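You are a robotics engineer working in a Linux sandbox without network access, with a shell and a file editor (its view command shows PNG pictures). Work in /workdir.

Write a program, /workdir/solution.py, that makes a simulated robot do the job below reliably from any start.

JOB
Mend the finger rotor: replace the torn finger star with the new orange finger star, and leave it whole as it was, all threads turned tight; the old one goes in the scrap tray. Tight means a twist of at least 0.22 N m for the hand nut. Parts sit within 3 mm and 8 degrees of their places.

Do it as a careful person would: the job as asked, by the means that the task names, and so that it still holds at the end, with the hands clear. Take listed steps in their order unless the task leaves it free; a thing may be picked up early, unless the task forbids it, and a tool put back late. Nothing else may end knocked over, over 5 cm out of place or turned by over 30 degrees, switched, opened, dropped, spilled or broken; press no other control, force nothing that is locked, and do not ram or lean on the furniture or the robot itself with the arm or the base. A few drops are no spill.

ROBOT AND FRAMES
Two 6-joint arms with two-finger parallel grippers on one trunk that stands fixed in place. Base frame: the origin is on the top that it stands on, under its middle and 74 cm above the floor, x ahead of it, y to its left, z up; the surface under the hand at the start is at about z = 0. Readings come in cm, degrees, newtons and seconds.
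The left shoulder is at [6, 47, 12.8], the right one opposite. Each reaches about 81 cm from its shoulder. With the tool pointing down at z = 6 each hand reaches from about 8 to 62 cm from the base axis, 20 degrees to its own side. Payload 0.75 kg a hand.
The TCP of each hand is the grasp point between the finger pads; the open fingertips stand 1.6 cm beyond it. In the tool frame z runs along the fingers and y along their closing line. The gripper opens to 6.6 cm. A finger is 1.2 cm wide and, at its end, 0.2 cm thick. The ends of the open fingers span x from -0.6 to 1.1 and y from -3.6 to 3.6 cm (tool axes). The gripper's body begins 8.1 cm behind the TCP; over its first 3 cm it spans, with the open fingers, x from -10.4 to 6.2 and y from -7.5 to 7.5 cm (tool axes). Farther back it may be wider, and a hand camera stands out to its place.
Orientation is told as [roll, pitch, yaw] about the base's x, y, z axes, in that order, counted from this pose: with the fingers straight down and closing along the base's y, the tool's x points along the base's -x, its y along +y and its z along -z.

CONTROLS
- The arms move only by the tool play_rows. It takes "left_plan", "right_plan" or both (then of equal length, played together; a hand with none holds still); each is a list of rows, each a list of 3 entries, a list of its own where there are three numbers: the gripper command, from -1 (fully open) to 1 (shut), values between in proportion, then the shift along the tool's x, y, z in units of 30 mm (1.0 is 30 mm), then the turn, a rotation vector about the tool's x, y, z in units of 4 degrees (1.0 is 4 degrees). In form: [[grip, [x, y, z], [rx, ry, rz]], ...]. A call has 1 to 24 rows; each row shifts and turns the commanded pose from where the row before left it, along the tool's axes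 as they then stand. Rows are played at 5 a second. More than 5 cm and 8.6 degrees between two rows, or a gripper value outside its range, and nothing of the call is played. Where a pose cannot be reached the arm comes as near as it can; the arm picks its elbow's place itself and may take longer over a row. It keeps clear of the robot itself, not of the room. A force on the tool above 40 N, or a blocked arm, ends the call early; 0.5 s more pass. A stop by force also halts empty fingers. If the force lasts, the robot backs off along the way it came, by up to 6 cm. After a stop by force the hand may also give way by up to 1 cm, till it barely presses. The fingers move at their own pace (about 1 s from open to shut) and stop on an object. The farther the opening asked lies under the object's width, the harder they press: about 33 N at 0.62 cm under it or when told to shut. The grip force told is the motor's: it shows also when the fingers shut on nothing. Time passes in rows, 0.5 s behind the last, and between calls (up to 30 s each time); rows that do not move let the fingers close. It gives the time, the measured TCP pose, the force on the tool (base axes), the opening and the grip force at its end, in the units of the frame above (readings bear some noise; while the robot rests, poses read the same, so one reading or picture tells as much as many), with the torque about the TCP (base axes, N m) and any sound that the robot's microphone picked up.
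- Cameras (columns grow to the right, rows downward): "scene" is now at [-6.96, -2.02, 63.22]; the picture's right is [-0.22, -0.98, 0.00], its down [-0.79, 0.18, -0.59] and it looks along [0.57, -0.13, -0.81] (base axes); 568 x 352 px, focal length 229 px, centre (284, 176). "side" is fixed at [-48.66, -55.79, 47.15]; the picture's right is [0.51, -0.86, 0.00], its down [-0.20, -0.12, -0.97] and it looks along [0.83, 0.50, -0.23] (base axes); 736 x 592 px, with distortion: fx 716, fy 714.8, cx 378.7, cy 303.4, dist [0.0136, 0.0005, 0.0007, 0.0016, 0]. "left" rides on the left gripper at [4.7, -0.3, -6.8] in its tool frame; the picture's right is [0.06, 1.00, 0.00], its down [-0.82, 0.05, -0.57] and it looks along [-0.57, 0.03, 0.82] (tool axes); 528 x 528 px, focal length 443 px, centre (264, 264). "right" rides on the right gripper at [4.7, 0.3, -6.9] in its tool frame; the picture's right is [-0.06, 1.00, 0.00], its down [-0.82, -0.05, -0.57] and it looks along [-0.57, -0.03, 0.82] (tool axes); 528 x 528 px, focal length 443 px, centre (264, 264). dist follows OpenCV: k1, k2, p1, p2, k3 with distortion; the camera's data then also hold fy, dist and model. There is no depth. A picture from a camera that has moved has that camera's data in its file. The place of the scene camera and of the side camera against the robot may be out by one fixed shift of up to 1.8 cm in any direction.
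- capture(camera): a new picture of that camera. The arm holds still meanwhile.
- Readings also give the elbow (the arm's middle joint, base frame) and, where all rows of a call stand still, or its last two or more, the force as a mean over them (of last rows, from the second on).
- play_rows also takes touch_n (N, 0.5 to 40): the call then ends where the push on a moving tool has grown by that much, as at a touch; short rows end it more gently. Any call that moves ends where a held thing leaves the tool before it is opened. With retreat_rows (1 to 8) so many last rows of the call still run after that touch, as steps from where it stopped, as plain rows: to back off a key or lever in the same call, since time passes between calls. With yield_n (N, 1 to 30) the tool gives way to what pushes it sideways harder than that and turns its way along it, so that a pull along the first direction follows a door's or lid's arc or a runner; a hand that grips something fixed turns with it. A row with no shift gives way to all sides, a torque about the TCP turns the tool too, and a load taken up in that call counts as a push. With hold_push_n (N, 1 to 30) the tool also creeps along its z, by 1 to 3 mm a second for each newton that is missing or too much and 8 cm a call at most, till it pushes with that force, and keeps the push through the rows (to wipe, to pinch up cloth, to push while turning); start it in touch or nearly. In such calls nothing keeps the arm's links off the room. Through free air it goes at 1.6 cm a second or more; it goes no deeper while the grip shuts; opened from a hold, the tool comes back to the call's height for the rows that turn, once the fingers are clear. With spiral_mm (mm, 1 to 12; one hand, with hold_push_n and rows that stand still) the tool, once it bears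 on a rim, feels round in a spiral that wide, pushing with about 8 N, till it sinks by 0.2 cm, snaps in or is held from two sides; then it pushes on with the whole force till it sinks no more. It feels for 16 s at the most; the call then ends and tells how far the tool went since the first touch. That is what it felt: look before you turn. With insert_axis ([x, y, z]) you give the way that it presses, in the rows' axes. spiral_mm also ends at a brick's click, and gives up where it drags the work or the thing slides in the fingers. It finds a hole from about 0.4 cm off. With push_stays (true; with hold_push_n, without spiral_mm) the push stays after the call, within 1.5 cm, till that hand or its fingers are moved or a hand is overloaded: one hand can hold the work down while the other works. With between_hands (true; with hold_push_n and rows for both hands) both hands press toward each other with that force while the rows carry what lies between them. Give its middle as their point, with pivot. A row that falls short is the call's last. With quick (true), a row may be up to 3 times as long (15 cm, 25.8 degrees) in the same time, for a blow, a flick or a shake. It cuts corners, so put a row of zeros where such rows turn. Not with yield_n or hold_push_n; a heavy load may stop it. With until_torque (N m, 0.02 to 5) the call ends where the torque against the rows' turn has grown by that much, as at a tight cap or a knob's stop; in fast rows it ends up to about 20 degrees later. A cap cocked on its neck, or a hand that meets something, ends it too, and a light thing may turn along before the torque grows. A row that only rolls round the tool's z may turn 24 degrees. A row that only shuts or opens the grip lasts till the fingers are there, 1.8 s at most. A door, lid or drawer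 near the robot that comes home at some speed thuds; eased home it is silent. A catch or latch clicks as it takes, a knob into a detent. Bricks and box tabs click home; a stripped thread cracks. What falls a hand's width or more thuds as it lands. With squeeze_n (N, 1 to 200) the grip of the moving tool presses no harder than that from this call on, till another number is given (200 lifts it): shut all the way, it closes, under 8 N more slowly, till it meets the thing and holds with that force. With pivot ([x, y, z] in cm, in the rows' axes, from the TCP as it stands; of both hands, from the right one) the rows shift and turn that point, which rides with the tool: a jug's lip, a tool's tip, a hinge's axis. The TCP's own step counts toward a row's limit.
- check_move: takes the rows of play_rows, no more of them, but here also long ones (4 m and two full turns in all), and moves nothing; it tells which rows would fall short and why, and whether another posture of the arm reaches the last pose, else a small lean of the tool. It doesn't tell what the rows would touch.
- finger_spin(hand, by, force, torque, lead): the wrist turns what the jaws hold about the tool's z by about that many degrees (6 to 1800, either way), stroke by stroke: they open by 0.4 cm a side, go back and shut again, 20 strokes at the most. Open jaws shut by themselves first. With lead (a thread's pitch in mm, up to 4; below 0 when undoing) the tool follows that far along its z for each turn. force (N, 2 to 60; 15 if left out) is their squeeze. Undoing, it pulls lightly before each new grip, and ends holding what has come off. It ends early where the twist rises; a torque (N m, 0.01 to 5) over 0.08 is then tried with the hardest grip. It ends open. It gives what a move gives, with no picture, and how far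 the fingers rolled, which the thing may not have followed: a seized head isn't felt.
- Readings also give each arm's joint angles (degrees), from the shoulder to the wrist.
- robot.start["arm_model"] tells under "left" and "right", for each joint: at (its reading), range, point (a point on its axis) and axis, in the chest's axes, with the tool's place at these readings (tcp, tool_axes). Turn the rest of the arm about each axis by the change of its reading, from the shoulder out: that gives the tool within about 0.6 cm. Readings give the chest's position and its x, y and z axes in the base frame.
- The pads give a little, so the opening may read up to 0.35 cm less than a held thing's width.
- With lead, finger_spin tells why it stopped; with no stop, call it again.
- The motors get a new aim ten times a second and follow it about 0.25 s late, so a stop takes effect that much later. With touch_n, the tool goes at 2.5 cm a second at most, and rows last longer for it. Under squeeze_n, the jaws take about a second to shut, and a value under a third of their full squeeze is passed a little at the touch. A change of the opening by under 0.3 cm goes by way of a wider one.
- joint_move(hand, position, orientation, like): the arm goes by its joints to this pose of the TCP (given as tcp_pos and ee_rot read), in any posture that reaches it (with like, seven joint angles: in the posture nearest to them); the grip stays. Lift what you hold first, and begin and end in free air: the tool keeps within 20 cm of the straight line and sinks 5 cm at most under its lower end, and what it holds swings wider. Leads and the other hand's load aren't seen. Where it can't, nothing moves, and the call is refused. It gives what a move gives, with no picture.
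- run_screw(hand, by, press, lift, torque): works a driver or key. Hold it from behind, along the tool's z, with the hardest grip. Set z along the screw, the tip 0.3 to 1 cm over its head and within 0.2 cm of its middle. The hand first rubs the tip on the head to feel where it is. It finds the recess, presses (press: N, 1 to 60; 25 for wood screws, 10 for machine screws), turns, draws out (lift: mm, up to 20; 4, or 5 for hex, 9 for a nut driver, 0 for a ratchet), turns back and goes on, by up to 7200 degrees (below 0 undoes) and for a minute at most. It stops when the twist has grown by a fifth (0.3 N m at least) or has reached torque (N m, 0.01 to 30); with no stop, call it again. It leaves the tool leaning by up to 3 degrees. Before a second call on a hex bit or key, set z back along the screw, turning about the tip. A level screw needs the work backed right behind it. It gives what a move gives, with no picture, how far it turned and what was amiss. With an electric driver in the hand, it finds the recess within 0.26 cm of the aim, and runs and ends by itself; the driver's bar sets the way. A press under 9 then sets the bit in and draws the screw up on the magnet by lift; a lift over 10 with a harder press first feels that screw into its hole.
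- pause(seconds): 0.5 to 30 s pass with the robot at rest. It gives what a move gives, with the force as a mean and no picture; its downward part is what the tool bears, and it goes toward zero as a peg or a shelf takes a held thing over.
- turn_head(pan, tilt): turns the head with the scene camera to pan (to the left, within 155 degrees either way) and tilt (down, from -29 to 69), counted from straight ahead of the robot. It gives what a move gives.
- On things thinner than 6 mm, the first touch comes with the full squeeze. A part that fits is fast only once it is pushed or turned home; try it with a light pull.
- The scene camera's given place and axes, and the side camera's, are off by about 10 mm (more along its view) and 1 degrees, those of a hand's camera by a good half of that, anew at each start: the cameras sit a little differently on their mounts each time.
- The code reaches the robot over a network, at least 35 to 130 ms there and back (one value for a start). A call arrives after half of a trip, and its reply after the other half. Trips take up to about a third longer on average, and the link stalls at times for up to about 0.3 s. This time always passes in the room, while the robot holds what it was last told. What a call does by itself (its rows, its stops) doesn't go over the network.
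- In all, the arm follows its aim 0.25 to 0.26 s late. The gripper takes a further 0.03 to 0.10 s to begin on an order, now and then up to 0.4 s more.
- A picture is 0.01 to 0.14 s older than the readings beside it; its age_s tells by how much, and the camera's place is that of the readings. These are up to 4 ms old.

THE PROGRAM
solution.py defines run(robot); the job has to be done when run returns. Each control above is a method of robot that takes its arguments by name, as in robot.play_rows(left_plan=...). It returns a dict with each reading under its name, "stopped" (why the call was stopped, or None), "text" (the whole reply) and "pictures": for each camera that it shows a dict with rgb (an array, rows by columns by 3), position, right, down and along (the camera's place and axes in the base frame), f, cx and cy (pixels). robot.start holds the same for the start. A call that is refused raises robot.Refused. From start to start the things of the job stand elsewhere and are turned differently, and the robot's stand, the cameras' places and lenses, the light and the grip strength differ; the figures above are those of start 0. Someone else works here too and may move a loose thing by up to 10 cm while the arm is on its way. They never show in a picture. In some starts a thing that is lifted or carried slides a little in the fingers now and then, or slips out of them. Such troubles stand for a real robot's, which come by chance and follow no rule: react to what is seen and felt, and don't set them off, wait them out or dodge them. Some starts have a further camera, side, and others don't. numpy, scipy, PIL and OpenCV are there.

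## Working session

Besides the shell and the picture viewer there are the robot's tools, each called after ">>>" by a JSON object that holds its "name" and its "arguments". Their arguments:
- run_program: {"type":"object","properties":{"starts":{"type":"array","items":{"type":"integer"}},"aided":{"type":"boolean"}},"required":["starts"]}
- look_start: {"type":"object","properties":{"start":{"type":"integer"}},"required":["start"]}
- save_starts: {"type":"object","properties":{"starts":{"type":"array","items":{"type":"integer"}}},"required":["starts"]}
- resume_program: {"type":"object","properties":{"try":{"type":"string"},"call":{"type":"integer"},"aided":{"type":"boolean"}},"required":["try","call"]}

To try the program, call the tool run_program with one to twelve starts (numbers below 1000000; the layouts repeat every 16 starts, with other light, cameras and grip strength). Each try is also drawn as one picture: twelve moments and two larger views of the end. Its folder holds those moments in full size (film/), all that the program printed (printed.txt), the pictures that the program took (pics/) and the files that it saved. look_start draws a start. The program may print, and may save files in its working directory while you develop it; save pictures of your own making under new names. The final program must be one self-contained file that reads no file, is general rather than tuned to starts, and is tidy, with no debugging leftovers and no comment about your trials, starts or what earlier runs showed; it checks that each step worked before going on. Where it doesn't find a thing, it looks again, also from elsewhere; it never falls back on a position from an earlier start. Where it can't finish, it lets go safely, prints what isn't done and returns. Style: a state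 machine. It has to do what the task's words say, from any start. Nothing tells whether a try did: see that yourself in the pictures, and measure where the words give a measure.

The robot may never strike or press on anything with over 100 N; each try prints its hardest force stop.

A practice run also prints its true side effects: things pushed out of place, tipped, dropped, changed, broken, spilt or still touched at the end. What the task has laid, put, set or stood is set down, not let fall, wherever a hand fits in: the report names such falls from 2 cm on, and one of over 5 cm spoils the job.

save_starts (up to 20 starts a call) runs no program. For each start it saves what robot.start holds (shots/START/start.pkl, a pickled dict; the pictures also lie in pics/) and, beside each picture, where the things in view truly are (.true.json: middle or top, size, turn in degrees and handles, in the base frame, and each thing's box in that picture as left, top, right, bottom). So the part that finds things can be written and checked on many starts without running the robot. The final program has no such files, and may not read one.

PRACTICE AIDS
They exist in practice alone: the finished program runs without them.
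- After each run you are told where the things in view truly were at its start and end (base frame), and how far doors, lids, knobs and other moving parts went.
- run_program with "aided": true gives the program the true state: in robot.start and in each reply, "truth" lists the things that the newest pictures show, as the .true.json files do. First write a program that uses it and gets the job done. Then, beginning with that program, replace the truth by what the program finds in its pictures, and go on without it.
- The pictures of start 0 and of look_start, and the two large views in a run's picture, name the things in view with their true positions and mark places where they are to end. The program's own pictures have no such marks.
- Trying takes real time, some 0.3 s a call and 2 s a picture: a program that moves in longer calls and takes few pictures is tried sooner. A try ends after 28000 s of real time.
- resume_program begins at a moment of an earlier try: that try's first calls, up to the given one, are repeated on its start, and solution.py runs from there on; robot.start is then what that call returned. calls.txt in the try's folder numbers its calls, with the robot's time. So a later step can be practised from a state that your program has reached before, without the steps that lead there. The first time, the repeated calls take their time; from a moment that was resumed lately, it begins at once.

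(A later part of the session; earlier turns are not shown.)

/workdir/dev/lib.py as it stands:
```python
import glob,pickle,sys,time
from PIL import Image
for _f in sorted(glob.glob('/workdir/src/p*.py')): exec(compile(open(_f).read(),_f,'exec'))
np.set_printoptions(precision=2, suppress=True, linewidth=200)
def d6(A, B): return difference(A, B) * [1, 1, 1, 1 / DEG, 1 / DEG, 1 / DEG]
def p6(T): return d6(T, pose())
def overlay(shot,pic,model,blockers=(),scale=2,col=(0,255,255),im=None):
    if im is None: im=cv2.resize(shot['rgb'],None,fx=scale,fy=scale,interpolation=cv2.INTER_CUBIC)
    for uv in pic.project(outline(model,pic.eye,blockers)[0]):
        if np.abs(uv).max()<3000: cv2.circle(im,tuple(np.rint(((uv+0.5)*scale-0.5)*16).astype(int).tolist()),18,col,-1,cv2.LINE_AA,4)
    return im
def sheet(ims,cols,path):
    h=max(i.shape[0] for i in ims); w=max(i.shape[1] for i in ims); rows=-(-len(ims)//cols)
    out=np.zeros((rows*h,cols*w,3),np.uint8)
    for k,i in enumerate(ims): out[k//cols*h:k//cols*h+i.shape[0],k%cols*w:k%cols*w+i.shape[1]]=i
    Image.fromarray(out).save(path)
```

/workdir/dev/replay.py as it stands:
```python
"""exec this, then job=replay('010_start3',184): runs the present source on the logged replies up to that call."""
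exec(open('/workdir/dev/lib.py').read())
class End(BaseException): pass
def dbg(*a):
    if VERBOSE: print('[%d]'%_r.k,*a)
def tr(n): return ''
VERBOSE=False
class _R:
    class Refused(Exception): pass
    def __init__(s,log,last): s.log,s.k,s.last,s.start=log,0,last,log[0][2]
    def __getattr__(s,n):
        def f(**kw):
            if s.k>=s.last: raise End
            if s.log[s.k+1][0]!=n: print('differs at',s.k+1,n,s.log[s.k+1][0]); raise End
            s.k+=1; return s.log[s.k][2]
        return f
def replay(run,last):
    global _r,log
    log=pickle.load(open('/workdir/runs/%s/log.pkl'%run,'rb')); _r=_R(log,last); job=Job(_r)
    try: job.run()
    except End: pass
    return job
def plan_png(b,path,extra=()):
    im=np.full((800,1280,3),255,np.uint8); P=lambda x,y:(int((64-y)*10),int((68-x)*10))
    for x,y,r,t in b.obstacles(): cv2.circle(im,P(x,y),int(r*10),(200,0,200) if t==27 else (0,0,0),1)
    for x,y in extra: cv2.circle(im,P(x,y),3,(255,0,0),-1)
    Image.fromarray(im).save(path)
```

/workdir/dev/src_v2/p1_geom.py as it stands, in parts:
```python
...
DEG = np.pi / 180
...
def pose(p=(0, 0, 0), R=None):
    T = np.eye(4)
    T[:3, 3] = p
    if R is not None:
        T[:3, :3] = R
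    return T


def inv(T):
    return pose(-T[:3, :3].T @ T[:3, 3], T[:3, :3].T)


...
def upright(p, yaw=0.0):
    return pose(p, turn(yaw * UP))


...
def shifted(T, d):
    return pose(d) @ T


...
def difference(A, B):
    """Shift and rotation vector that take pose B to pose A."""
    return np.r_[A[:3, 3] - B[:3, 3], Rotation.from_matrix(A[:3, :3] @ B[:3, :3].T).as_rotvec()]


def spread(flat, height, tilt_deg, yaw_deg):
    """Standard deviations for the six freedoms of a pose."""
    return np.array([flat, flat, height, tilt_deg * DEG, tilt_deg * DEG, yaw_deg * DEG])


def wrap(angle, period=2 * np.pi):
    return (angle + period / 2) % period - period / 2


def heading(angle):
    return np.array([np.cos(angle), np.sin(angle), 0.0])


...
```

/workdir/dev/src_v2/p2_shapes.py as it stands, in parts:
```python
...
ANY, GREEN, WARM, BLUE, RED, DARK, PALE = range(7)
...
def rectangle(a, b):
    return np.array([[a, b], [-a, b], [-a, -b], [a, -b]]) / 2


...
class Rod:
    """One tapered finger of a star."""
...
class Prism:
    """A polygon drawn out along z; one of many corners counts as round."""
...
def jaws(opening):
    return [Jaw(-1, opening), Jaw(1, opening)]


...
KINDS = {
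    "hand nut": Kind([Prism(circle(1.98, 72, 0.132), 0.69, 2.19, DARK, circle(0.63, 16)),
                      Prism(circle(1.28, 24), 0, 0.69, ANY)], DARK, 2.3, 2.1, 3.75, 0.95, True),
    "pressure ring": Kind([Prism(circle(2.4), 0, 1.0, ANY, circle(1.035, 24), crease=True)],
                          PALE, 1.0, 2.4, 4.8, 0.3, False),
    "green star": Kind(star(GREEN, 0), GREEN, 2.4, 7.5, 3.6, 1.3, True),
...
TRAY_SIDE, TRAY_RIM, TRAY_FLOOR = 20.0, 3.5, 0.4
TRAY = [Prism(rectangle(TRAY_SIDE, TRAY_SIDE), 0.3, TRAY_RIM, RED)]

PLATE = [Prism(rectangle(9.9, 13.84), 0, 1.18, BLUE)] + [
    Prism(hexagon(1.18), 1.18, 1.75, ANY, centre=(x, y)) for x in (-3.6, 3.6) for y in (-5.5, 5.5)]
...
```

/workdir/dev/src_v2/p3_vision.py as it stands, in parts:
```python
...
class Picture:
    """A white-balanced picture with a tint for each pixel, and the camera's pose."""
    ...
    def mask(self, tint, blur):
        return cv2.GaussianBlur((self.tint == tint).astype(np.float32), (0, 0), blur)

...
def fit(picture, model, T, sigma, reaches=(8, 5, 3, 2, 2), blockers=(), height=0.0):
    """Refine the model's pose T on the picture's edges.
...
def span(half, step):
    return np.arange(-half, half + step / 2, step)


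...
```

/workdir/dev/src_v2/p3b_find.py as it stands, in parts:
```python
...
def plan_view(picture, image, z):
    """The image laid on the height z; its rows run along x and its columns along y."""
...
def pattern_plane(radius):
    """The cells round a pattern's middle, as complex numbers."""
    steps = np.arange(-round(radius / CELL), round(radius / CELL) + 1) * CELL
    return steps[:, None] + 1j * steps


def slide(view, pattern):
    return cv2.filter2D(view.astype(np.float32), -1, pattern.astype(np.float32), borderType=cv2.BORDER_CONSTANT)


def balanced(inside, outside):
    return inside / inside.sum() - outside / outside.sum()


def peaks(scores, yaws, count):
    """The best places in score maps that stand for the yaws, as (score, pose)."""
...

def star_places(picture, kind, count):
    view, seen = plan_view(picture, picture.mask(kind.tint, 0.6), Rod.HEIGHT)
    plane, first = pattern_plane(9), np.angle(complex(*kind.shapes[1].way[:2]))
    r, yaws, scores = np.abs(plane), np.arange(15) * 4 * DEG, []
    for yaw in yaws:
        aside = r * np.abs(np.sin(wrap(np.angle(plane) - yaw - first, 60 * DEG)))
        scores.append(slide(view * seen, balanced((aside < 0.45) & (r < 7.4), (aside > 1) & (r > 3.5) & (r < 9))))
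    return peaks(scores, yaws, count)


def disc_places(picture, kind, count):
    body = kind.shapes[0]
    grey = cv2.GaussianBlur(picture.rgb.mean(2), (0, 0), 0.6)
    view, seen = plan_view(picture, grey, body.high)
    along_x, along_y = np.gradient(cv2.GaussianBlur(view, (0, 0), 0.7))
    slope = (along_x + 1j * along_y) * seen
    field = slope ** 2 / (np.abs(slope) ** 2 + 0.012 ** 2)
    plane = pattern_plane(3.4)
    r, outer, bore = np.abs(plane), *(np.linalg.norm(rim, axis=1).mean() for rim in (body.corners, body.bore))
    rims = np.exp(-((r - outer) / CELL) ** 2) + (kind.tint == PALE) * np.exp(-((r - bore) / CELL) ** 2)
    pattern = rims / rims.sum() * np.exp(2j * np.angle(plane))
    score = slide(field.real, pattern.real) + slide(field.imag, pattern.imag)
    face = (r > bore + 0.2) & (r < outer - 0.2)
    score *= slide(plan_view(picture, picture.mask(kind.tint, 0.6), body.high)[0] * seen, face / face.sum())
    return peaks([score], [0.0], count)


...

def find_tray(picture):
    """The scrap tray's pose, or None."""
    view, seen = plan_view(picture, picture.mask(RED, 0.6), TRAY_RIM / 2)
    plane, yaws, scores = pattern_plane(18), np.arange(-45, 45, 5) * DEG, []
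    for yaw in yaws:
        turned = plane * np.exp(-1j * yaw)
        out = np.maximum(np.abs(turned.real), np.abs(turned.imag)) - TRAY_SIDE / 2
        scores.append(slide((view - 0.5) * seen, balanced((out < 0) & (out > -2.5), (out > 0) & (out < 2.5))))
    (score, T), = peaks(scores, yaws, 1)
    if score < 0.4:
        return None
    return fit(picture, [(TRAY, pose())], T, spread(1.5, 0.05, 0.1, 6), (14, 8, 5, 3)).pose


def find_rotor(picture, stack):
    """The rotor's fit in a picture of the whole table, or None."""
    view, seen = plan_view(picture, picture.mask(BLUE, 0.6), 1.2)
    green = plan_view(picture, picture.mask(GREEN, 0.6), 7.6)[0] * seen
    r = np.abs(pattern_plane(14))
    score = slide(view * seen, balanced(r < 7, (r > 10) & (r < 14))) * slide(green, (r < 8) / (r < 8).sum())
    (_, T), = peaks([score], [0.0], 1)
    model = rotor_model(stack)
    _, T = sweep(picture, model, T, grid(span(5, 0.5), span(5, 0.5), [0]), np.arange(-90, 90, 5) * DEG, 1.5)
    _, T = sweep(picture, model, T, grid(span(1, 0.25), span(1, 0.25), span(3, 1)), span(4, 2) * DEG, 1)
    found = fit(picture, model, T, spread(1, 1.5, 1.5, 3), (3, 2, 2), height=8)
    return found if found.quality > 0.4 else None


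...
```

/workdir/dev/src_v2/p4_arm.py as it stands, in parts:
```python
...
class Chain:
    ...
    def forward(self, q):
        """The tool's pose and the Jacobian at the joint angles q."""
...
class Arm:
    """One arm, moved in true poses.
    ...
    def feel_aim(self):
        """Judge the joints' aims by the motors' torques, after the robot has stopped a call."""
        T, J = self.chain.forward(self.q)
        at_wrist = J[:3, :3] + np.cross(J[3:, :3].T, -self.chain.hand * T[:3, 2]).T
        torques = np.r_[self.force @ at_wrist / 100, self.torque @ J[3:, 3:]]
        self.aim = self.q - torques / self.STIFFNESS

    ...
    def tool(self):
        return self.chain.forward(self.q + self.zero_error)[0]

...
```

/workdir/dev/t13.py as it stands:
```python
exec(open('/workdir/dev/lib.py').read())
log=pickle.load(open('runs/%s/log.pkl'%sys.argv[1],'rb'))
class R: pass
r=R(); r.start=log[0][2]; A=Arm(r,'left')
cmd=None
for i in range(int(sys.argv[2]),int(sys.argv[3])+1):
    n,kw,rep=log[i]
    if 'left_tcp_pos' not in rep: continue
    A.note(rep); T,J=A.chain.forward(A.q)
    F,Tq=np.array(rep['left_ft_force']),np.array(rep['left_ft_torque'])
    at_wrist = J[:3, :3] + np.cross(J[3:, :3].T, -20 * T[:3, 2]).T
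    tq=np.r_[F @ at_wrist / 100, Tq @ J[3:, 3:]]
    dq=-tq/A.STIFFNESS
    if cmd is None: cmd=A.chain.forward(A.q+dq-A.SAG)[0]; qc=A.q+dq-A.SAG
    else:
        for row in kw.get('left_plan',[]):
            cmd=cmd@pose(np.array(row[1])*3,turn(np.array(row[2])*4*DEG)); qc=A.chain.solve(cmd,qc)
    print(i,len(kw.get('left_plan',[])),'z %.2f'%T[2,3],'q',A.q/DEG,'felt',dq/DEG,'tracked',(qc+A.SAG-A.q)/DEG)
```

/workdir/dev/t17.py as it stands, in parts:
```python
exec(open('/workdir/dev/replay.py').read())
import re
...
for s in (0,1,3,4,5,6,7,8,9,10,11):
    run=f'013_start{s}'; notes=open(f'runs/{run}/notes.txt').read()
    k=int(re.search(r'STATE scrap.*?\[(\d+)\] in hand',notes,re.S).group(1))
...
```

```bash
cd /workdir; python3 - <<'E'
import re
p='src/p3b_find.py'; s=open(p).read()
old=s[s.index('def star_places'):s.index('def disc_places')]
new='''def matches(view, radius, yaws, pattern, count=1):
    """The best places for a pattern, which tells its inside and its outside among the cells round it."""
    plane = pattern_plane(radius)
    return peaks([slide(view, balanced(*pattern(plane * np.exp(-1j * yaw)))) for yaw in yaws], yaws, count)


def star_places(picture, kind, count):
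    def pattern(cells):
        r = np.abs(cells)
        aside = r * np.abs(np.sin(wrap(np.angle(cells / complex(*kind.shapes[1].way[:2])), 60 * DEG)))
        return (aside < 0.45) & (r < 7.4), (aside > 1) & (r > 3.5) & (r < 9)

    view, seen = plan_view(picture, picture.mask(kind.tint, 0.6), Rod.HEIGHT)
    return matches(view * seen, 9, np.arange(0, 60, 4) * DEG, pattern, count)


'''
s=s.replace(old,new)
old=s[s.index('def find_tray'):s.index('def find_rotor')]
new='''def find_tray(picture):
    """The scrap tray's pose, or None."""
    def pattern(cells):
        out = np.maximum(np.abs(cells.real), np.abs(cells.imag)) - TRAY_SIDE / 2
        return (out < 0) & (out > -2.5), (out > 0) & (out < 2.5)

    view, seen = plan_view(picture, picture.mask(RED, 0.6), TRAY_RIM / 2)
    (score, T), = matches((view - 0.5) * seen, 18, np.arange(-45, 45, 5) * DEG, pattern)
    return fit(picture, [(TRAY, pose())], T, spread(1.5, 0.05, 0.1, 6), (14, 8, 5, 3)).pose if score > 0.4 else None


def find_leaflet(picture):
    """The pose of the middle of the leaflet's lower edge, with x to its back; or None."""
    def pattern(cells):
        band, beyond = np.abs(cells.real) < 4, np.abs(cells.imag) - LEAFLET_WIDTH / 2
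        return band & (cells.real > 0) & (beyond < 0), band & (beyond < 5) & ((cells.real < 0) | (beyond > 1.5))

    paper = cv2.morphologyEx(picture.rgb.mean(2), cv2.MORPH_CLOSE, np.ones((5, 5)))
    view, seen = plan_view(picture, (paper - 1).clip(0, 0.25) / 0.25, 0)
    (score, T), = matches(view * seen, 27, span(45, 3) * DEG, pattern)
    return T if score > 0.35 else None


'''
s=s.replace(old,new); open(p,'w').write(s)
p='src/p2_shapes.py'; s=open(p).read()
s=s.replace('''TRAY = [Prism(rectangle(TRAY_SIDE, TRAY_SIDE), 0.3, TRAY_RIM, RED)]
''','''TRAY = [Prism(rectangle(TRAY_SIDE, TRAY_SIDE), 0.3, TRAY_RIM, RED)]
LEAFLET_WIDTH, LEAFLET_DEPTH, LEAFLET_HEIGHT, LEAFLET_SLOPE = 42.0, 19.3, 27.0, 2.0
''')
open(p,'w').write(s)
E
cat > dev/t18.py <<'E'
exec(open('/workdir/dev/lib.py').read())
D=pickle.load(open('dev/hover.pkl','rb')); ims=[]
_m=matches
def matches(*a,**k):
    r=_m(*a,**k); global sc; sc=r[0][0]; return r
for s,d in D.items():
    pic=Picture(d['scene'],d['scene_cam']); t=time.time(); L=find_leaflet(pic); t=time.time()-t
    tl=[x for x in d['truth'] if x['name']=='leaflet'][0]; yaw=(tl['yaw']+90)*DEG
    true=upright(np.r_[tl['centre'][:2],0]-9.65*heading(yaw),yaw)
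    off=d['rotor'][:3,3]-[23.5,0 if s==3 else 5,0]
    pic=Picture(d['shot'],d['camera']); bl=[(jaws(d['opening']),d['tool']),(KINDS['torn star'].shapes,d['carried'])]
    f=fit(pic,[(TRAY,pose())],d['tray'],spread(1,0.05,0.1,2),(30,20,12,7,4,3),bl)
    print(s,'score %.2f'%sc,d6(inv(true)@shifted(L,-off),pose())[[0,1,5]],'%.2fs'%t,'| tray q %.2f %d'%(f.quality,f.count),d6(f.pose,d['tray'])[[0,1,5]],'map err',d['tray'][:2,3]-off[:2]-[29,-40 if s==3 else -35])
    im=overlay(d['shot'],pic,[(TRAY,d['tray'])],bl,1); im=overlay(d['shot'],pic,[(TRAY,f.pose)],bl,1,(0,0,255),im); ims.append(im)
sheet([cv2.resize(i,None,fx=.75,fy=.75,interpolation=cv2.INTER_AREA) for i in ims],4,'v/b.png')
E
python3 dev/t18.py
```

```text
0 score 0.88 [ 0.11 -0.29 -1.  ] 0.90s | tray q 1.00 12 [-0.5  -0.   -0.81] map err [ 0.46 -0.12]
1 score 0.84 [ 0.32 -1.44  0.  ] 0.66s | tray q 0.00 0 [0. 0. 0.] map err [ 0.31 -0.15]
3 score 0.90 [ 0.41 -0.24 -1.  ] 0.61s | tray q 0.00 0 [0. 0. 0.] map err [ 0.14 -0.09]
4 score 0.81 [ 0.57  0.22 -1.  ] 0.63s | tray q 0.00 0 [0. 0. 0.] map err [ 1.06 -0.22]
5 score 0.85 [ 0.38 -1.51  0.  ] 0.66s | tray q 0.00 0 [0. 0. 0.] map err [ 0.24 -0.25]
6 score 0.84 [ 1.01 -0.26  0.  ] 0.71s | tray q 1.00 13 [0.29 0.   0.32] map err [ 0.5  -0.23]
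7 score 0.87 [ 0.4  -1.34  0.  ] 0.84s | tray q 1.00 12 [-0.48  0.01 -1.02] map err [-0.03 -0.28]
8 score 0.86 [ 0.22 -0.28 -2.  ] 0.78s | tray q 0.00 0 [0. 0. 0.] map err [ 0.15 -0.3 ]
9 score 0.87 [ 0.42 -0.03 -2.  ] 0.77s | tray q 1.00 12 [0.26 0.   0.04] map err [ 0.14 -0.27]
10 score 0.87 [ 0.52 -0.71 -2.  ] 0.65s | tray q 1.00 11 [-0.57 -0.   -0.42] map err [ 0.27 -0.15]
11 score 0.87 [ 0.52 -0.07 -2.  ] 0.64s | tray q 1.00 12 [-0.04 -0.    0.4 ] map err [ 0.04 -0.42]
```

View /workdir/v/b.png

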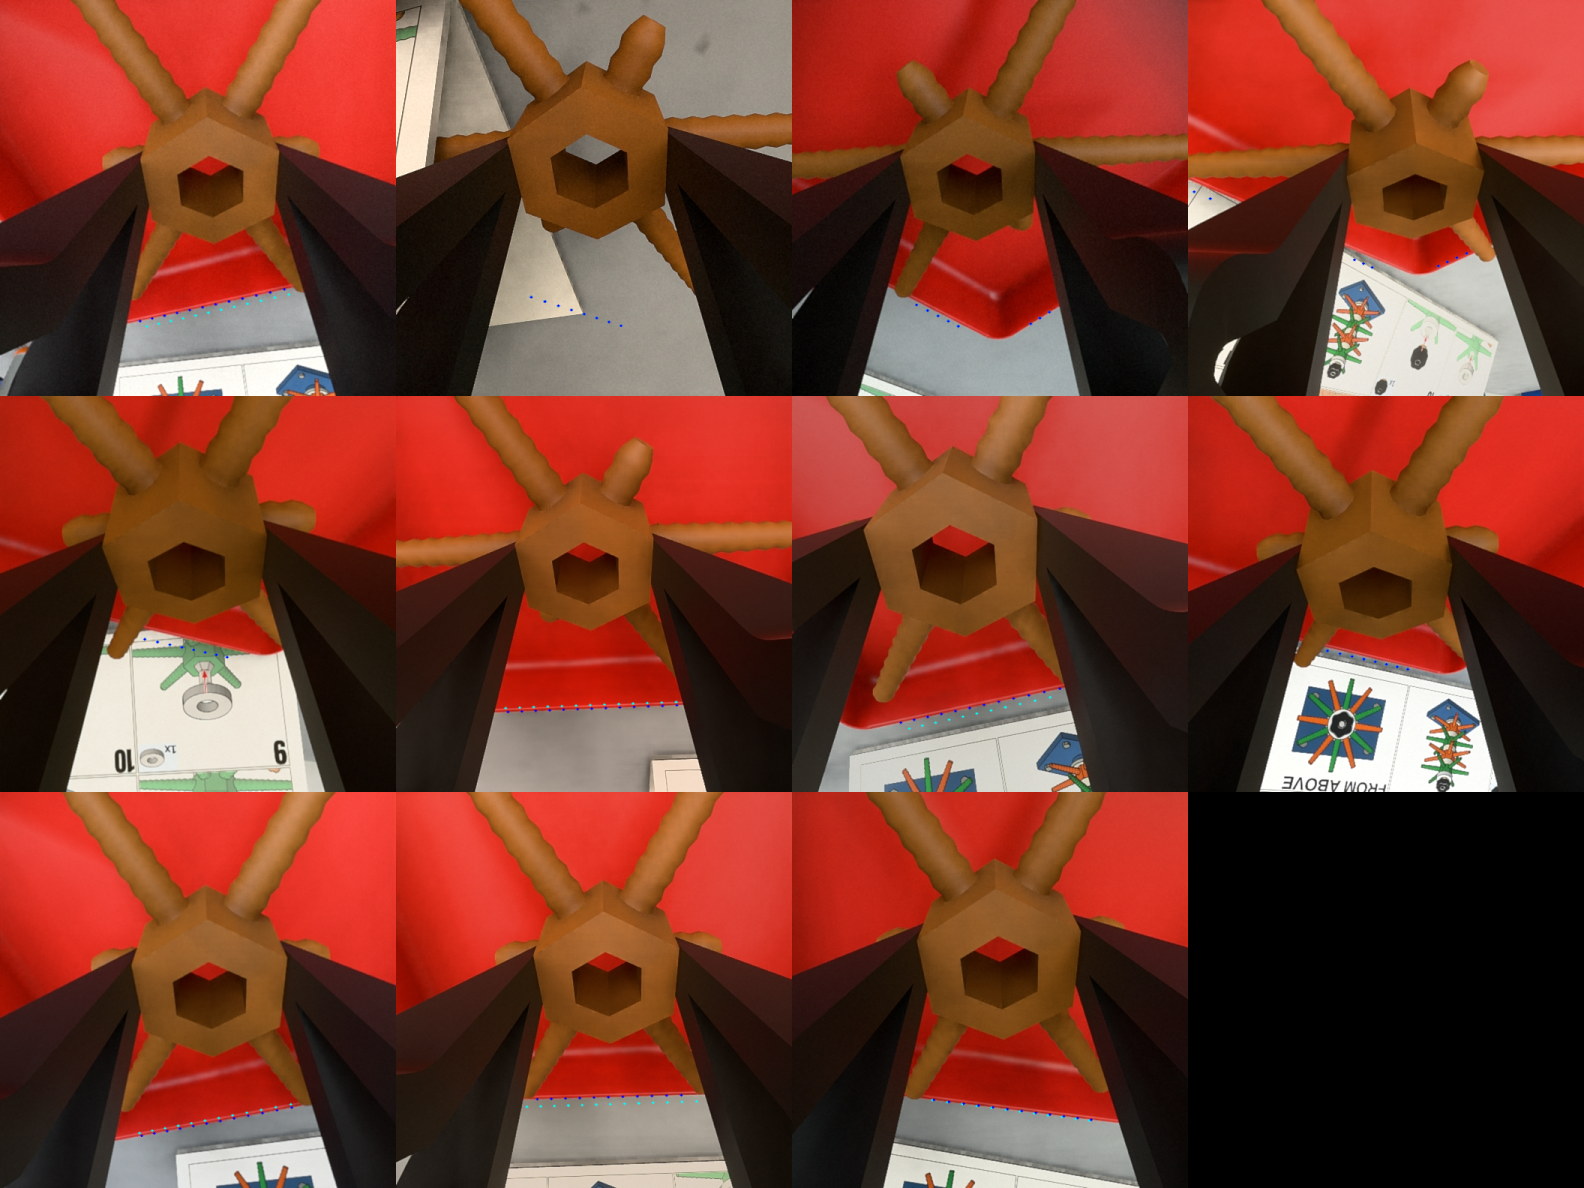

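```bash
cd /workdir; sed -n '/STATE take_off torn/,/STATE pick_up new/p' runs/013_start6/notes.txt | sed 's/   \.  //' | cut -c1-170; sed -n '/STATE scrap/,/STATE pick_up new/p' runs/013_start7/notes.txt | sed 's/   \.  //' | cut -c1-170
```

```text
[139] STATE take_off torn star left
[140] l 1  t 235.3 [13.32, 20.62, 8.1] [-0.1, -2.2, -133.5] F [0.7, 0.2, -5.7] T [-0.17, -0.08, -0.02] w 5.65 0.1  
[141] l 12  t 238.3 [22.8, 4.86, 24.75] [-1.3, -3.5, -120.0] F [-5.6, 11.4, -6.1] T [-0.17, -0.12, -0.04] w 5.65 0.0  
[142] rotor q 0.80 301 [-0.06  0.   -0.03 -0.03 -0.   -0.06]
[142] on shaft torn star q 0.63 113 [-0.05  0.01 11.01  0.32 -0.25 -0.12]
[143] l 10  t 241.2 [23.09, 4.79, 14.33] [-0.9, -3.4, -119.5] F [0.0, -2.0, 4.3] T [0.16, 0.09, 0.01] w 5.65 0.0  
[144] l 2  t 242.2 [22.93, 4.73, 14.24] [-1.3, -3.8, -119.3] F [-0.8, 0.8, 1.9] T [0.04, -0.05, -0.06] w 5.65 0.1  
[145] l 1  t 243.3 [22.88, 4.76, 14.2] [-1.5, -3.9, -119.2] F [-2.4, 5.6, 1.7] T [-0.26, -0.14, -0.03] w 3.5 32.6  
[146] l 13  t 246.6 [22.92, 4.95, 24.3] [-1.7, -3.7, -119.7] F [-5.5, 11.4, -7.3] T [-0.17, -0.11, 0.0] w 3.5 33.4  
[147] in hand torn star q 0.73 98 [-0.06 -0.06 -0.03  0.17  0.41 -0.02] tilt 0.7 [([23.6, 5.0, 22.3], -89.0, 1)]
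[147] STATE deliver torn star left
[147] STATE hand_over torn star left
[148] l 11  t 250.3 [11.31, -10.61, 10.3] [-3.3, -1.7, -90.8] F [-1.9, 19.5, -2.8] T [0.18, 0.03, -0.02] w 3.5 32.9  
[149] l 3  t 251.4 [11.07, -10.36, 5.38] [-3.3, -0.4, -90.5] F [3.1, -23.7, 0.2] T [0.19, 0.11, 0.03] w 3.5 32.7  
[150] in hand torn star q 0.73 104 [-0.    0.11 -0.63  2.48  0.13  0.09] tilt 4.1 [([11.7, -10.1, 2.5], -61.0, 4)]
[151] l 2  t 252.6 [11.07, -10.56, 4.47] [-3.1, -5.0, -89.9] F [2.0, -17.3, -1.4] T [0.15, -0.03, 0.0] w 3.5 32.9  
[152] l 3  t 253.7 [11.2, -10.59, 4.09] [-3.0, -5.2, -89.9] F [-1.1, -9.9, 8.5] T [0.42, 0.14, 0.02] w 3.5 33.1  
[153] l 2  t 254.7 [11.21, -10.59, 4.09] [-3.0, -5.2, -89.9] F [-1.4, 0.9, 1.6] T [-0.08, -0.06, -0.01] w 3.5 33.5  
[154] l 2  t 255.7 [11.05, -10.24, 4.08] [-3.5, -4.1, -89.9] F [-1.9, 15.0, -0.6] T [-0.08, -0.03, -0.01] w 3.5 33.8  
[155] l 1  t 256.7 [11.07, -10.36, 4.06] [-3.5, -4.5, -89.9] F [0.0, -3.2, 2.0] T [0.19, -0.02, -0.04] w 5.6 0.1  
[156] l 4  t 258.1 [11.13, -10.19, 9.21] [-3.4, -4.1, -90.3] F [0.1, 2.0, -5.3] T [-0.22, -0.03, 0.02] w 5.6 0.0  
[157] on table torn star ['0.70/143', '0.70/143', '0.08/18'] [11.95 -9.79  0.15  0.09  0.05 30.01] [([11.7, -10.1, 1.2], -61.0, 0)]
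[157] STATE choose torn star left
[157] STATE pick_up torn star left
[157] grip right rated 2.2 lean 0
[158] l 24  t 264.3 [30.03, 46.07, 28.45] [-3.8, -1.6, -1.5] F [-5.9, -0.6, -7.1] T [-0.01, -0.18, 0.03] w 5.6 0.0  
[159] l 1  t 265.1 [30.05, 46.11, 28.49] [-3.8, -1.6, -1.4] F [-6.0, -0.3, -5.6] T [0.01, -0.18, 0.0] w 5.6 0.0  
[160] r 1  t 266.1 [28.61, -47.48, 29.12] [-2.2, 1.2, -1.9] F [-2.1, -0.6, -2.0] T [0.01, -0.16, 0.04] w 5.6 0.1  
[161] r 15  t 269.7 [12.27, -10.97, 8.49] [-3.4, 1.1, 28.5] F [-1.8, -8.8, 0.2] T [-0.32, -0.02, 0.06] w 5.6 0.1  
[162] on table torn star ['0.82/182', '0.00/0', '0.81/181'] [12.18 -9.84 -0.01  0.14  0.23 30.18] [([11.7, -10.1, 1.2], -61.0, 0)]
[163] r 4  t 271.6 [12.74, -10.87, 5.59] [-3.2, 1.1, 29.4] F [0.0, 0.7, 4.3] T [-0.28, 0.1, -0.07] w 5.6 0.0  
[164] on table torn star ['0.78/161', '0.78/162', '0.00/0'] [12.21 -9.84  0.    0.09  0.15 30.18] [([11.7, -10.1, 1.2], -61.0, 0)]
[165] r 4  t 273.5 [12.83, -11.09, 2.82] [-3.6, 0.9, 29.4] F [1.7, 1.4, 4.4] T [-0.31, 0.1, -0.01] w 5.6 0.0  
[166] r 2  t 274.6 [12.59, -11.04, 2.7] [-3.2, 1.2, 29.3] F [-0.8, -0.2, 2.2] T [0.0, 0.01, 0.05] w 5.6 0.1  
[167] r 1  t 275.7 [12.59, -11.05, 2.69] [-3.3, 1.2, 29.3] F [-0.8, -4.9, 3.3] T [0.28, -0.1, -0.03] w 3.5 33.2  
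[168] r 5  t 277.3 [12.65, -11.13, 6.88] [-3.7, 0.9, 29.9] F [0.8, -1.0, -6.5] T [0.27, -0.03, -0.02] w 3.5 33.7  
[169] in hand torn star q 0.66 96 [-0.    0.05 -0.01  0.17 -0.23 -0.57] tilt 0.4 [([11.7, -10.1, 5.4], -60.0, 0)]
[169] STATE deliver torn star right
[169] STATE scrap torn star right
[170] r 12  t 280.5 [29.27, -35.7, 7.77] [-2.8, 2.4, -0.2] F [-6.0, -3.4, -3.2] T [0.1, -0.23, -0.03] w 3.5 32.6  
[171] r 2  t 281.5 [29.34, -35.67, 7.41] [-2.8, 2.5, -0.5] F [1.2, 0.0, 5.0] T [-0.15, 0.25, 0.01] w 3.5 33.1  
[172] in hand torn star q 0.66 101 [-0.15  0.   -0.52 -0.02  2.52  0.13] tilt 2.4 [([29.1, -35.1, 5.2], -91.0, 3)]
[173] r 5  t 283.2 [28.76, -35.94, 3.92] [-3.1, 0.5, -0.3] F [0.4, 0.2, 4.8] T [-0.11, 0.3, -0.04] w 3.5 32.9  
[174] r 3  t 284.4 [28.84, -35.88, 3.76] [-2.6, 0.1, -0.4] F [-1.7, -0.1, 17.7] T [-0.32, 0.14, -0.03] w 3.5 32.6  
[175] r 2  t 285.4 [28.94, -35.83, 3.76] [-2.6, 0.0, -0.5] F [-11.2, -6.9, 17.4] T [-0.18, 0.07, -0.05] w 3.5 33.3  
[176] r 2  t 286.4 [28.98, -35.81, 3.76] [-2.6, 0.0, -0.3] F [-10.2, -5.9, 19.7] T [-0.36, 0.31, -0.2] w 3.5 32.2  
[177] r 1  t 287.4 [28.92, -35.84, 3.18] [-3.4, 0.7, 0.5] F [-3.4, -2.5, 3.0] T [-0.1, 0.29, -0.03] w 5.6 0.1  
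[178] r 4  t 288.7 [28.84, -35.89, 8.82] [-3.0, 0.6, -0.2] F [1.2, 0.2, -6.1] T [0.12, -0.21, 0.0] w 5.6 0.0  
[179] on table torn star ['0.80/172', '0.77/167', '0.00/0'] [ 29.76 -34.73   0.51   0.06  -0.07   0.18] [([28.8, -35.2, 1.6], -91.0, 0)]
[179] STATE choose torn star right
[179] STATE pick_up new star right
[179] STATE scrap torn star right
[180] r 12  t 297.3 [29.75, -35.04, 7.81] [-0.1, -2.5, -14.4] F [-5.8, -2.9, 0.6] T [0.02, 0.13, -0.09] w 3.5 26.2  
[181] r 2  t 298.3 [29.69, -35.03, 7.31] [-0.4, -2.1, -14.9] F [0.8, -0.3, 4.1] T [-0.14, 0.14, 0.07] w 3.5 25.8  
[182] in hand torn star q 0.71 81 [ 0.   -0.    0.01 -0.15 -0.12 -0.03] tilt 0.4 [([29.6, -35.2, 5.7], -165.0, 0)]
[183] r 5  t 299.9 [29.39, -34.68, 3.5] [-0.1, -1.7, -14.0] F [2.8, -1.0, 5.6] T [-0.13, 0.16, 0.05] w 3.5 26.6  
[184] r 3  t 301.1 [29.65, -34.73, 3.46] [0.6, -1.9, -14.3] F [-4.1, 3.2, 28.4] T [-0.49, 0.66, -0.04] w 3.5 25.1  
[185] r 3  t 302.2 [29.68, -34.72, 3.45] [0.5, -2.1, -14.3] F [-8.4, 0.4, 32.1] T [-0.13, 0.67, -0.15] w 3.5 25.7  
[186] r 3  t 303.5 [29.69, -34.73, 3.44] [0.5, -2.2, -14.3] F [-6.3, 4.2, 34.9] T [0.1, 0.57, -0.1] w 3.5 25.7  
[187] r 1  t 304.4 [29.67, -35.08, 3.21] [-0.7, -2.2, -14.0] F [2.5, 1.3, 2.9] T [0.06, 0.12, 0.01] w 4.26 1.3 STOP stopped in row 1 (right hand): the force on the tool p
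[188] r 4  t 305.7 [29.72, -35.07, 8.76] [-0.1, -1.7, -14.4] F [0.1, 0.8, -5.9] T [0.03, -0.2, 0.05] w 5.54 0.1  ['stops so far: 1, the hardest at 42 N']
[189] on table torn star ['0.70/139', '0.58/114', '0.13/22'] [ 29.15 -35.22   0.53   0.41   0.16 -75.14] [([29.6, -35.0, 1.6], -165.0, 0)]
[189] STATE choose torn star right
[189] STATE pick_up new star right
```

```bash
cd /workdir; python3 dev/t13.py 013_start6 146 156; python3 - <<'E'
import pickle
log=pickle.load(open('runs/013_start6/log.pkl','rb'))
for k in (148,149):
    print([ [round(x,2) for x in r[1]+r[2]] for r in log[k][1]['left_plan']]); print(log[k][2]['text'][:900])
E
for s in 0 3 7 9 10 11; do  sed -n '/STATE hand_over torn/,/on table/p' runs/013_start$s/notes.txt | sed 's/   \.  //' | cut -c1-150 | head -5; done
```

```text
146 13 z 24.30 q [ 66.33  19.09  61.26   3.99  98.82 -52.81] felt [-0.14  0.43 -0.52  0.13  0.27  0.12] tracked [-0.14  0.43 -0.52  0.13  0.27  0.12]
148 11 z 10.30 q [83.52 53.95 27.21  3.51 97.6  -6.85] felt [ 0.12  1.13  0.03 -0.05 -0.24  0.07] tracked [ 0.07 -0.85  1.5  -0.22 -1.4   0.61]
149 3 z 5.38 q [83.79 53.16 38.15  3.32 88.72 -6.83] felt [ 0.2  -1.8   0.08 -0.36 -0.27 -0.35] tracked [-0.03 -2.82  0.95  0.02 -0.59 -0.05]
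151 2 z 4.47 q [83.71 48.49 48.92  3.69 78.02 -6.98] felt [ 0.04 -1.75  0.09  0.18 -0.19 -0.05] tracked [-0.34 -2.71  0.75  0.14 -0.47 -0.17]
152 3 z 4.09 q [83.6  48.56 49.53  3.63 77.14 -7.12] felt [-0.82  2.3   1.01 -0.38 -0.58 -0.45] tracked [-0.32 -0.28  0.54 -0.19 -0.29 -0.16]
153 2 z 4.09 q [83.59 48.56 49.52  3.63 77.15 -7.13] felt [-0.48  0.63  0.15  0.21  0.11  0.16] tracked [-0.1  -0.13 -0.28  0.04  0.38  0.05]
154 2 z 4.08 q [83.58 48.66 49.32  4.   78.4  -7.15] felt [-0.08  0.85 -0.28  0.09  0.11  0.14] tracked [ 0.04 -0.07 -0.15 -0.17 -0.22  0.45]
155 1 z 4.06 q [83.56 48.62 49.45  4.05 77.92 -7.21] felt [-0.13  0.48  0.25  0.19 -0.25  0.25] tracked [ 0.07 -0.03 -0.28 -0.22  0.27  0.51]
156 4 z 9.21 q [83.52 47.48 41.71  3.85 87.19 -6.99] felt [ 0.12 -1.66 -0.54  0.02  0.3  -0.04] tracked [ 0.17 -2.18 -0.85 -0.43  0.49  0.42]
[[-0.97, -0.14, -0.02, 0.0, 0.03, -1.2], [-0.95, -0.22, 0.11, 0.01, 0.01, -1.06], [-0.93, -0.29, 0.07, -0.0, 0.02, -1.04], [-0.45, -0.17, 0.15, -0.0, 0.01, -0.52], [-0.44, -0.16, 0.79, 0.04, 0.05, -0.6], [-0.42, -0.18, 0.77, 0.01, -0.0, -0.6], [-0.41, -0.2, 0.77, 0.01, 0.0, -0.59], [-0.47, -0.2, 0.63, -0.05, -0.2, -0.57], [-0.38, -0.23, 0.78, 0.0, 0.0, -0.57], [-0.37, -0.23, 0.98, 0.0, 0.0, -0.58], [0, 0, 0, 0, 0, 0]]
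time: 250.3
left_tcp_pos: [11.31, -10.61, 10.3]
left_ee_rot: [-3.3, -1.7, -90.8]
left_ft_force: [-1.9, 19.5, -2.8]
left_ft_torque: [0.18, 0.03, -0.02]
left_width: 3.5
left_grasp_force: 32.9
left_joint angles: [83.5, 54.0, 0.0, 27.2, 3.6, 97.5, -6.9]
left_elbow: [9.11, 19.39, 25.6]
right_tcp_pos: [28.61, -47.48, 29.12]
right_ee_rot: [-2.2, 1.2, -1.9]
right_ft_force: [-0.1, -0.2, 0.5]
right_ft_torque: [0.02, -0.02, 0.01]
right_width: 6.6
right_grasp_force: 0.0
right_joint angles: [0.7, -23.0, 0.0, 100.8, -2.2, 103.5, 2.0]
right_elbow: [-0.21, -47.09, 42.7]
left joints allow a turn about the tool's z of: [160.0, -180.0]
chest position: [-0.01, 0.0, 12.79]
chest axes: [[1.0, 0.0, 0.0], [0.0, 1.0, 0.0], [0.0, 0.0, 1.0]]
head pan, tilt: [0.0, 60.0]
[[0.05, -0.01, 0.42, 0.0, -0.07, 0.11], [0.05, -0.01, 0.47, 0.0, -0.04, -0.02], [0, 0, 0, 0, 0, 0]]
time: 251.4
left_tcp_pos: [11.07, -10.36, 5.38]
left_ee_rot: [-3.3, -0.4, -90.5]
left_ft_force: [3.1, -23.7, 0.2]
left_ft_torque: [0.19, 0.11, 0.03]
left_width: 3.5
left_grasp_force: 32.7
left_joint angles: [83.8, 53.1, 0.0, 38.3, 3.3, 88.6, -6.8]
left_elbow: [8.98, 19.61, 25.99]
right_tcp_pos: [28.61, -47.48, 29.12]
right_ee_rot: [-2.2, 1.2, -1.9]
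right_ft_force: [0.2, -0.5, 0.5]
right_ft_torque: [0.01, 0.0, 0.02]
right_width: 6.6
right_grasp_force: 0.0
right_joint angles: [0.7, -23.0, 0.0, 100.8, -2.2, 103.5, 2.0]
right_elbow: [-0.21, -47.09, 42.7]
left joints allow a turn about the tool's z of: [160.0, -180.0]
chest position: [-0.01, 0.0, 12.79]
chest axes: [[1.0, 0.0, 0.0], [0.0, 1.0, 0.0], [0.0, 0.0, 1.0]]
head pan, tilt: [0.0, 60.0]
[148] STATE hand_over torn star left
[149] l 2  t 247.4 [23.38, 4.87, 23.89] [-0.3, 1.2, -62.0] F [-5.9, 12.2, -7.4] T [-0.21, -0.18, 0.0] w 3.5 32.9  
[150] l 12  t 250.5 [11.74, -10.15, 7.86] [-0.7, 0.4, -92.1] F [-1.8, 19.8, -2.0] T [0.12, -0.06, 0.03] w 3.5 33.3  
[151] l 2  t 251.4 [11.86, -10.08, 6.08] [-0.7, 0.7, -91.4] F [2.3, -24.0, 0.5] T [0.26, 0.09, -0.01] w 3.5 32.7  
[152] in hand torn star q 0.69 87 [ 0.   -0.   -0.   -0.08  0.06 -0.  ] tilt 0.5 [([11.9, -10.0, 4.4], -120.0, 1)]
[152] STATE hand_over torn star left
[153] l 9  t 255.7 [9.8, 9.54, 14.58] [-0.5, -1.2, -43.7] F [1.2, -10.7, 0.3] T [0.26, -0.02, -0.01] w 3.49 32.8  
[154] l 5  t 257.4 [9.74, 9.49, 7.25] [-0.8, -1.5, -43.5] F [0.2, -1.2, 4.0] T [0.23, 0.02, 0.0] w 3.49 32.9  
[155] in hand torn star q 0.72 93 [-0.01  0.   -0.01  0.09  0.27  0.03] tilt 0.8 [([9.7, 9.7, 5.8], -75.0, 1)]
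[156] l 6  t 259.3 [9.78, 9.39, 2.84] [0.0, -1.2, -44.3] F [0.2, -1.5, 3.9] T [0.21, 0.01, -0.02] w 3.49 32.7  
[161] STATE hand_over torn star left
[162] l 2  t 269.1 [23.79, 5.03, 23.56] [1.7, 2.8, -60.3] F [-5.8, 13.5, -7.9] T [-0.23, -0.07, 0.03] w 3.52 25.7  
[163] l 12  t 272.1 [12.17, -9.55, 7.46] [1.5, 1.9, -89.3] F [-1.5, 20.9, -3.4] T [0.26, 0.09, 0.02] w 3.52 26.2  
[164] l 2  t 273.0 [12.15, -9.8, 6.13] [1.2, 1.1, -89.5] F [1.7, -21.9, 1.3] T [0.27, -0.04, 0.03] w 3.52 26.1  
[165] in hand torn star q 0.74 117 [ 0.    0.    0.   -0.02 -0.01  0.  ] tilt 0.5 [([11.9, -10.0, 4.2], -120.0, 1)]
[150] STATE hand_over torn star left
[151] l 2  t 253.2 [22.9, 4.18, 24.17] [0.1, -1.4, -57.6] F [-4.6, 13.1, -7.5] T [-0.21, -0.15, 0.03] w 3.5 27.1  
[152] l 12  t 256.2 [11.2, -10.94, 7.99] [0.1, -1.9, -88.2] F [-1.3, 19.3, -2.4] T [0.23, -0.05, 0.03] w 3.5 26.9  
[153] l 2  t 257.2 [11.25, -10.84, 6.46] [0.3, -1.4, -88.1] F [1.2, -22.2, 1.0] T [0.29, 0.06, -0.07] w 3.5 27.0  
[154] in hand torn star q 0.69 96 [ 0.    0.    0.    0.04 -0.03  0.01] tilt 0.9 [([12.1, -9.9, 4.5], -121.0, 1)]
[153] STATE hand_over torn star left
[154] l 2  t 254.1 [23.43, 4.43, 23.81] [0.8, 0.4, -58.2] F [-4.8, 12.5, -7.5] T [-0.2, -0.15, -0.02] w 3.49 28.7  
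[155] l 11  t 257.0 [12.21, -10.57, 8.37] [1.0, -0.6, -88.5] F [-1.2, 12.5, -1.2] T [0.02, -0.06, 0.01] w 3.49 28.6  
[156] l 2  t 258.1 [11.98, -10.44, 6.07] [0.8, 0.3, -88.5] F [2.9, -23.8, 1.4] T [0.23, -0.04, 0.03] w 3.49 28.7  
[157] in hand torn star q 0.68 93 [ 0.   -0.   -0.   -0.07 -0.01 -0.01] tilt 0.8 [([12.3, -9.9, 4.6], -120.0, 1)]
[147] STATE hand_over torn star left
[148] l 2  t 257.2 [23.6, 5.25, 24.06] [-2.6, 0.5, -121.2] F [-5.6, 13.1, -8.0] T [-0.19, -0.07, -0.03] w 3.48 33.2  
[149] l 12  t 260.3 [11.97, -9.45, 6.85] [-2.3, 0.5, -136.6] F [-1.7, 22.6, -3.8] T [-0.13, -0.1, 0.04] w 3.48 33.2  
[150] in hand torn star q 0.73 110 [-0.    0.   -0.01  0.17 -0.   -0.01] tilt 1.4 [([11.8, -9.6, 4.9], -105.0, 1)]
[151] l 5  t 262.2 [11.9, -9.68, 3.12] [-1.4, 0.0, -136.8] F [-1.0, 16.3, 1.2] T [-0.27, -0.01, 0.03] w 3.48 32.2  
```

```bash
cd /workdir; cat > dev/t19.py <<'E'
exec(open('/workdir/dev/replay.py').read())
rec=[]
_d=Arm.drive
def drive(self,path):
    tracked=self.aim-self.q; a=self.aim; self.feel_aim(); felt=self.aim-self.q; self.aim=a
    q0=self.q.copy(); k=_r.k
    try: _d(self,path)
    finally:
        a=self.aim; self.feel_aim(); felt2=self.aim-self.q; self.aim=a
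        rec.append(dict(run=run,k=k,side=self.side,load=self.load,tracked=tracked,felt=felt,q0=q0,path=np.array(path),q1=self.q.copy(),felt2=felt2,F=self.force.copy(),err=difference(self.chain.forward(self.q)[0],self.chain.forward(path[-1])[0]),p=self.tool[:3,3]))
Arm.drive=drive
for s in sys.argv[2:]:
    run=f'013_start{s}'; replay(run,9999)
pickle.dump(rec,open(sys.argv[1],'wb'))
E
export OMP_NUM_THREADS=1 OPENBLAS_NUM_THREADS=1; (python3 dev/t19.py dev/d1.pkl 0 3 4 6 >/dev/null 2>&1 &  python3 dev/t19.py dev/d2.pkl 8 9 10 11 > /dev/null 2>&1; wait); ls -la dev/d?.pkl
```

```text
-rw-r--r-- 1 agent agent 655895 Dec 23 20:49 dev/d1.pkl
-rw-r--r-- 1 agent agent 667499 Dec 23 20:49 dev/d2.pkl
```

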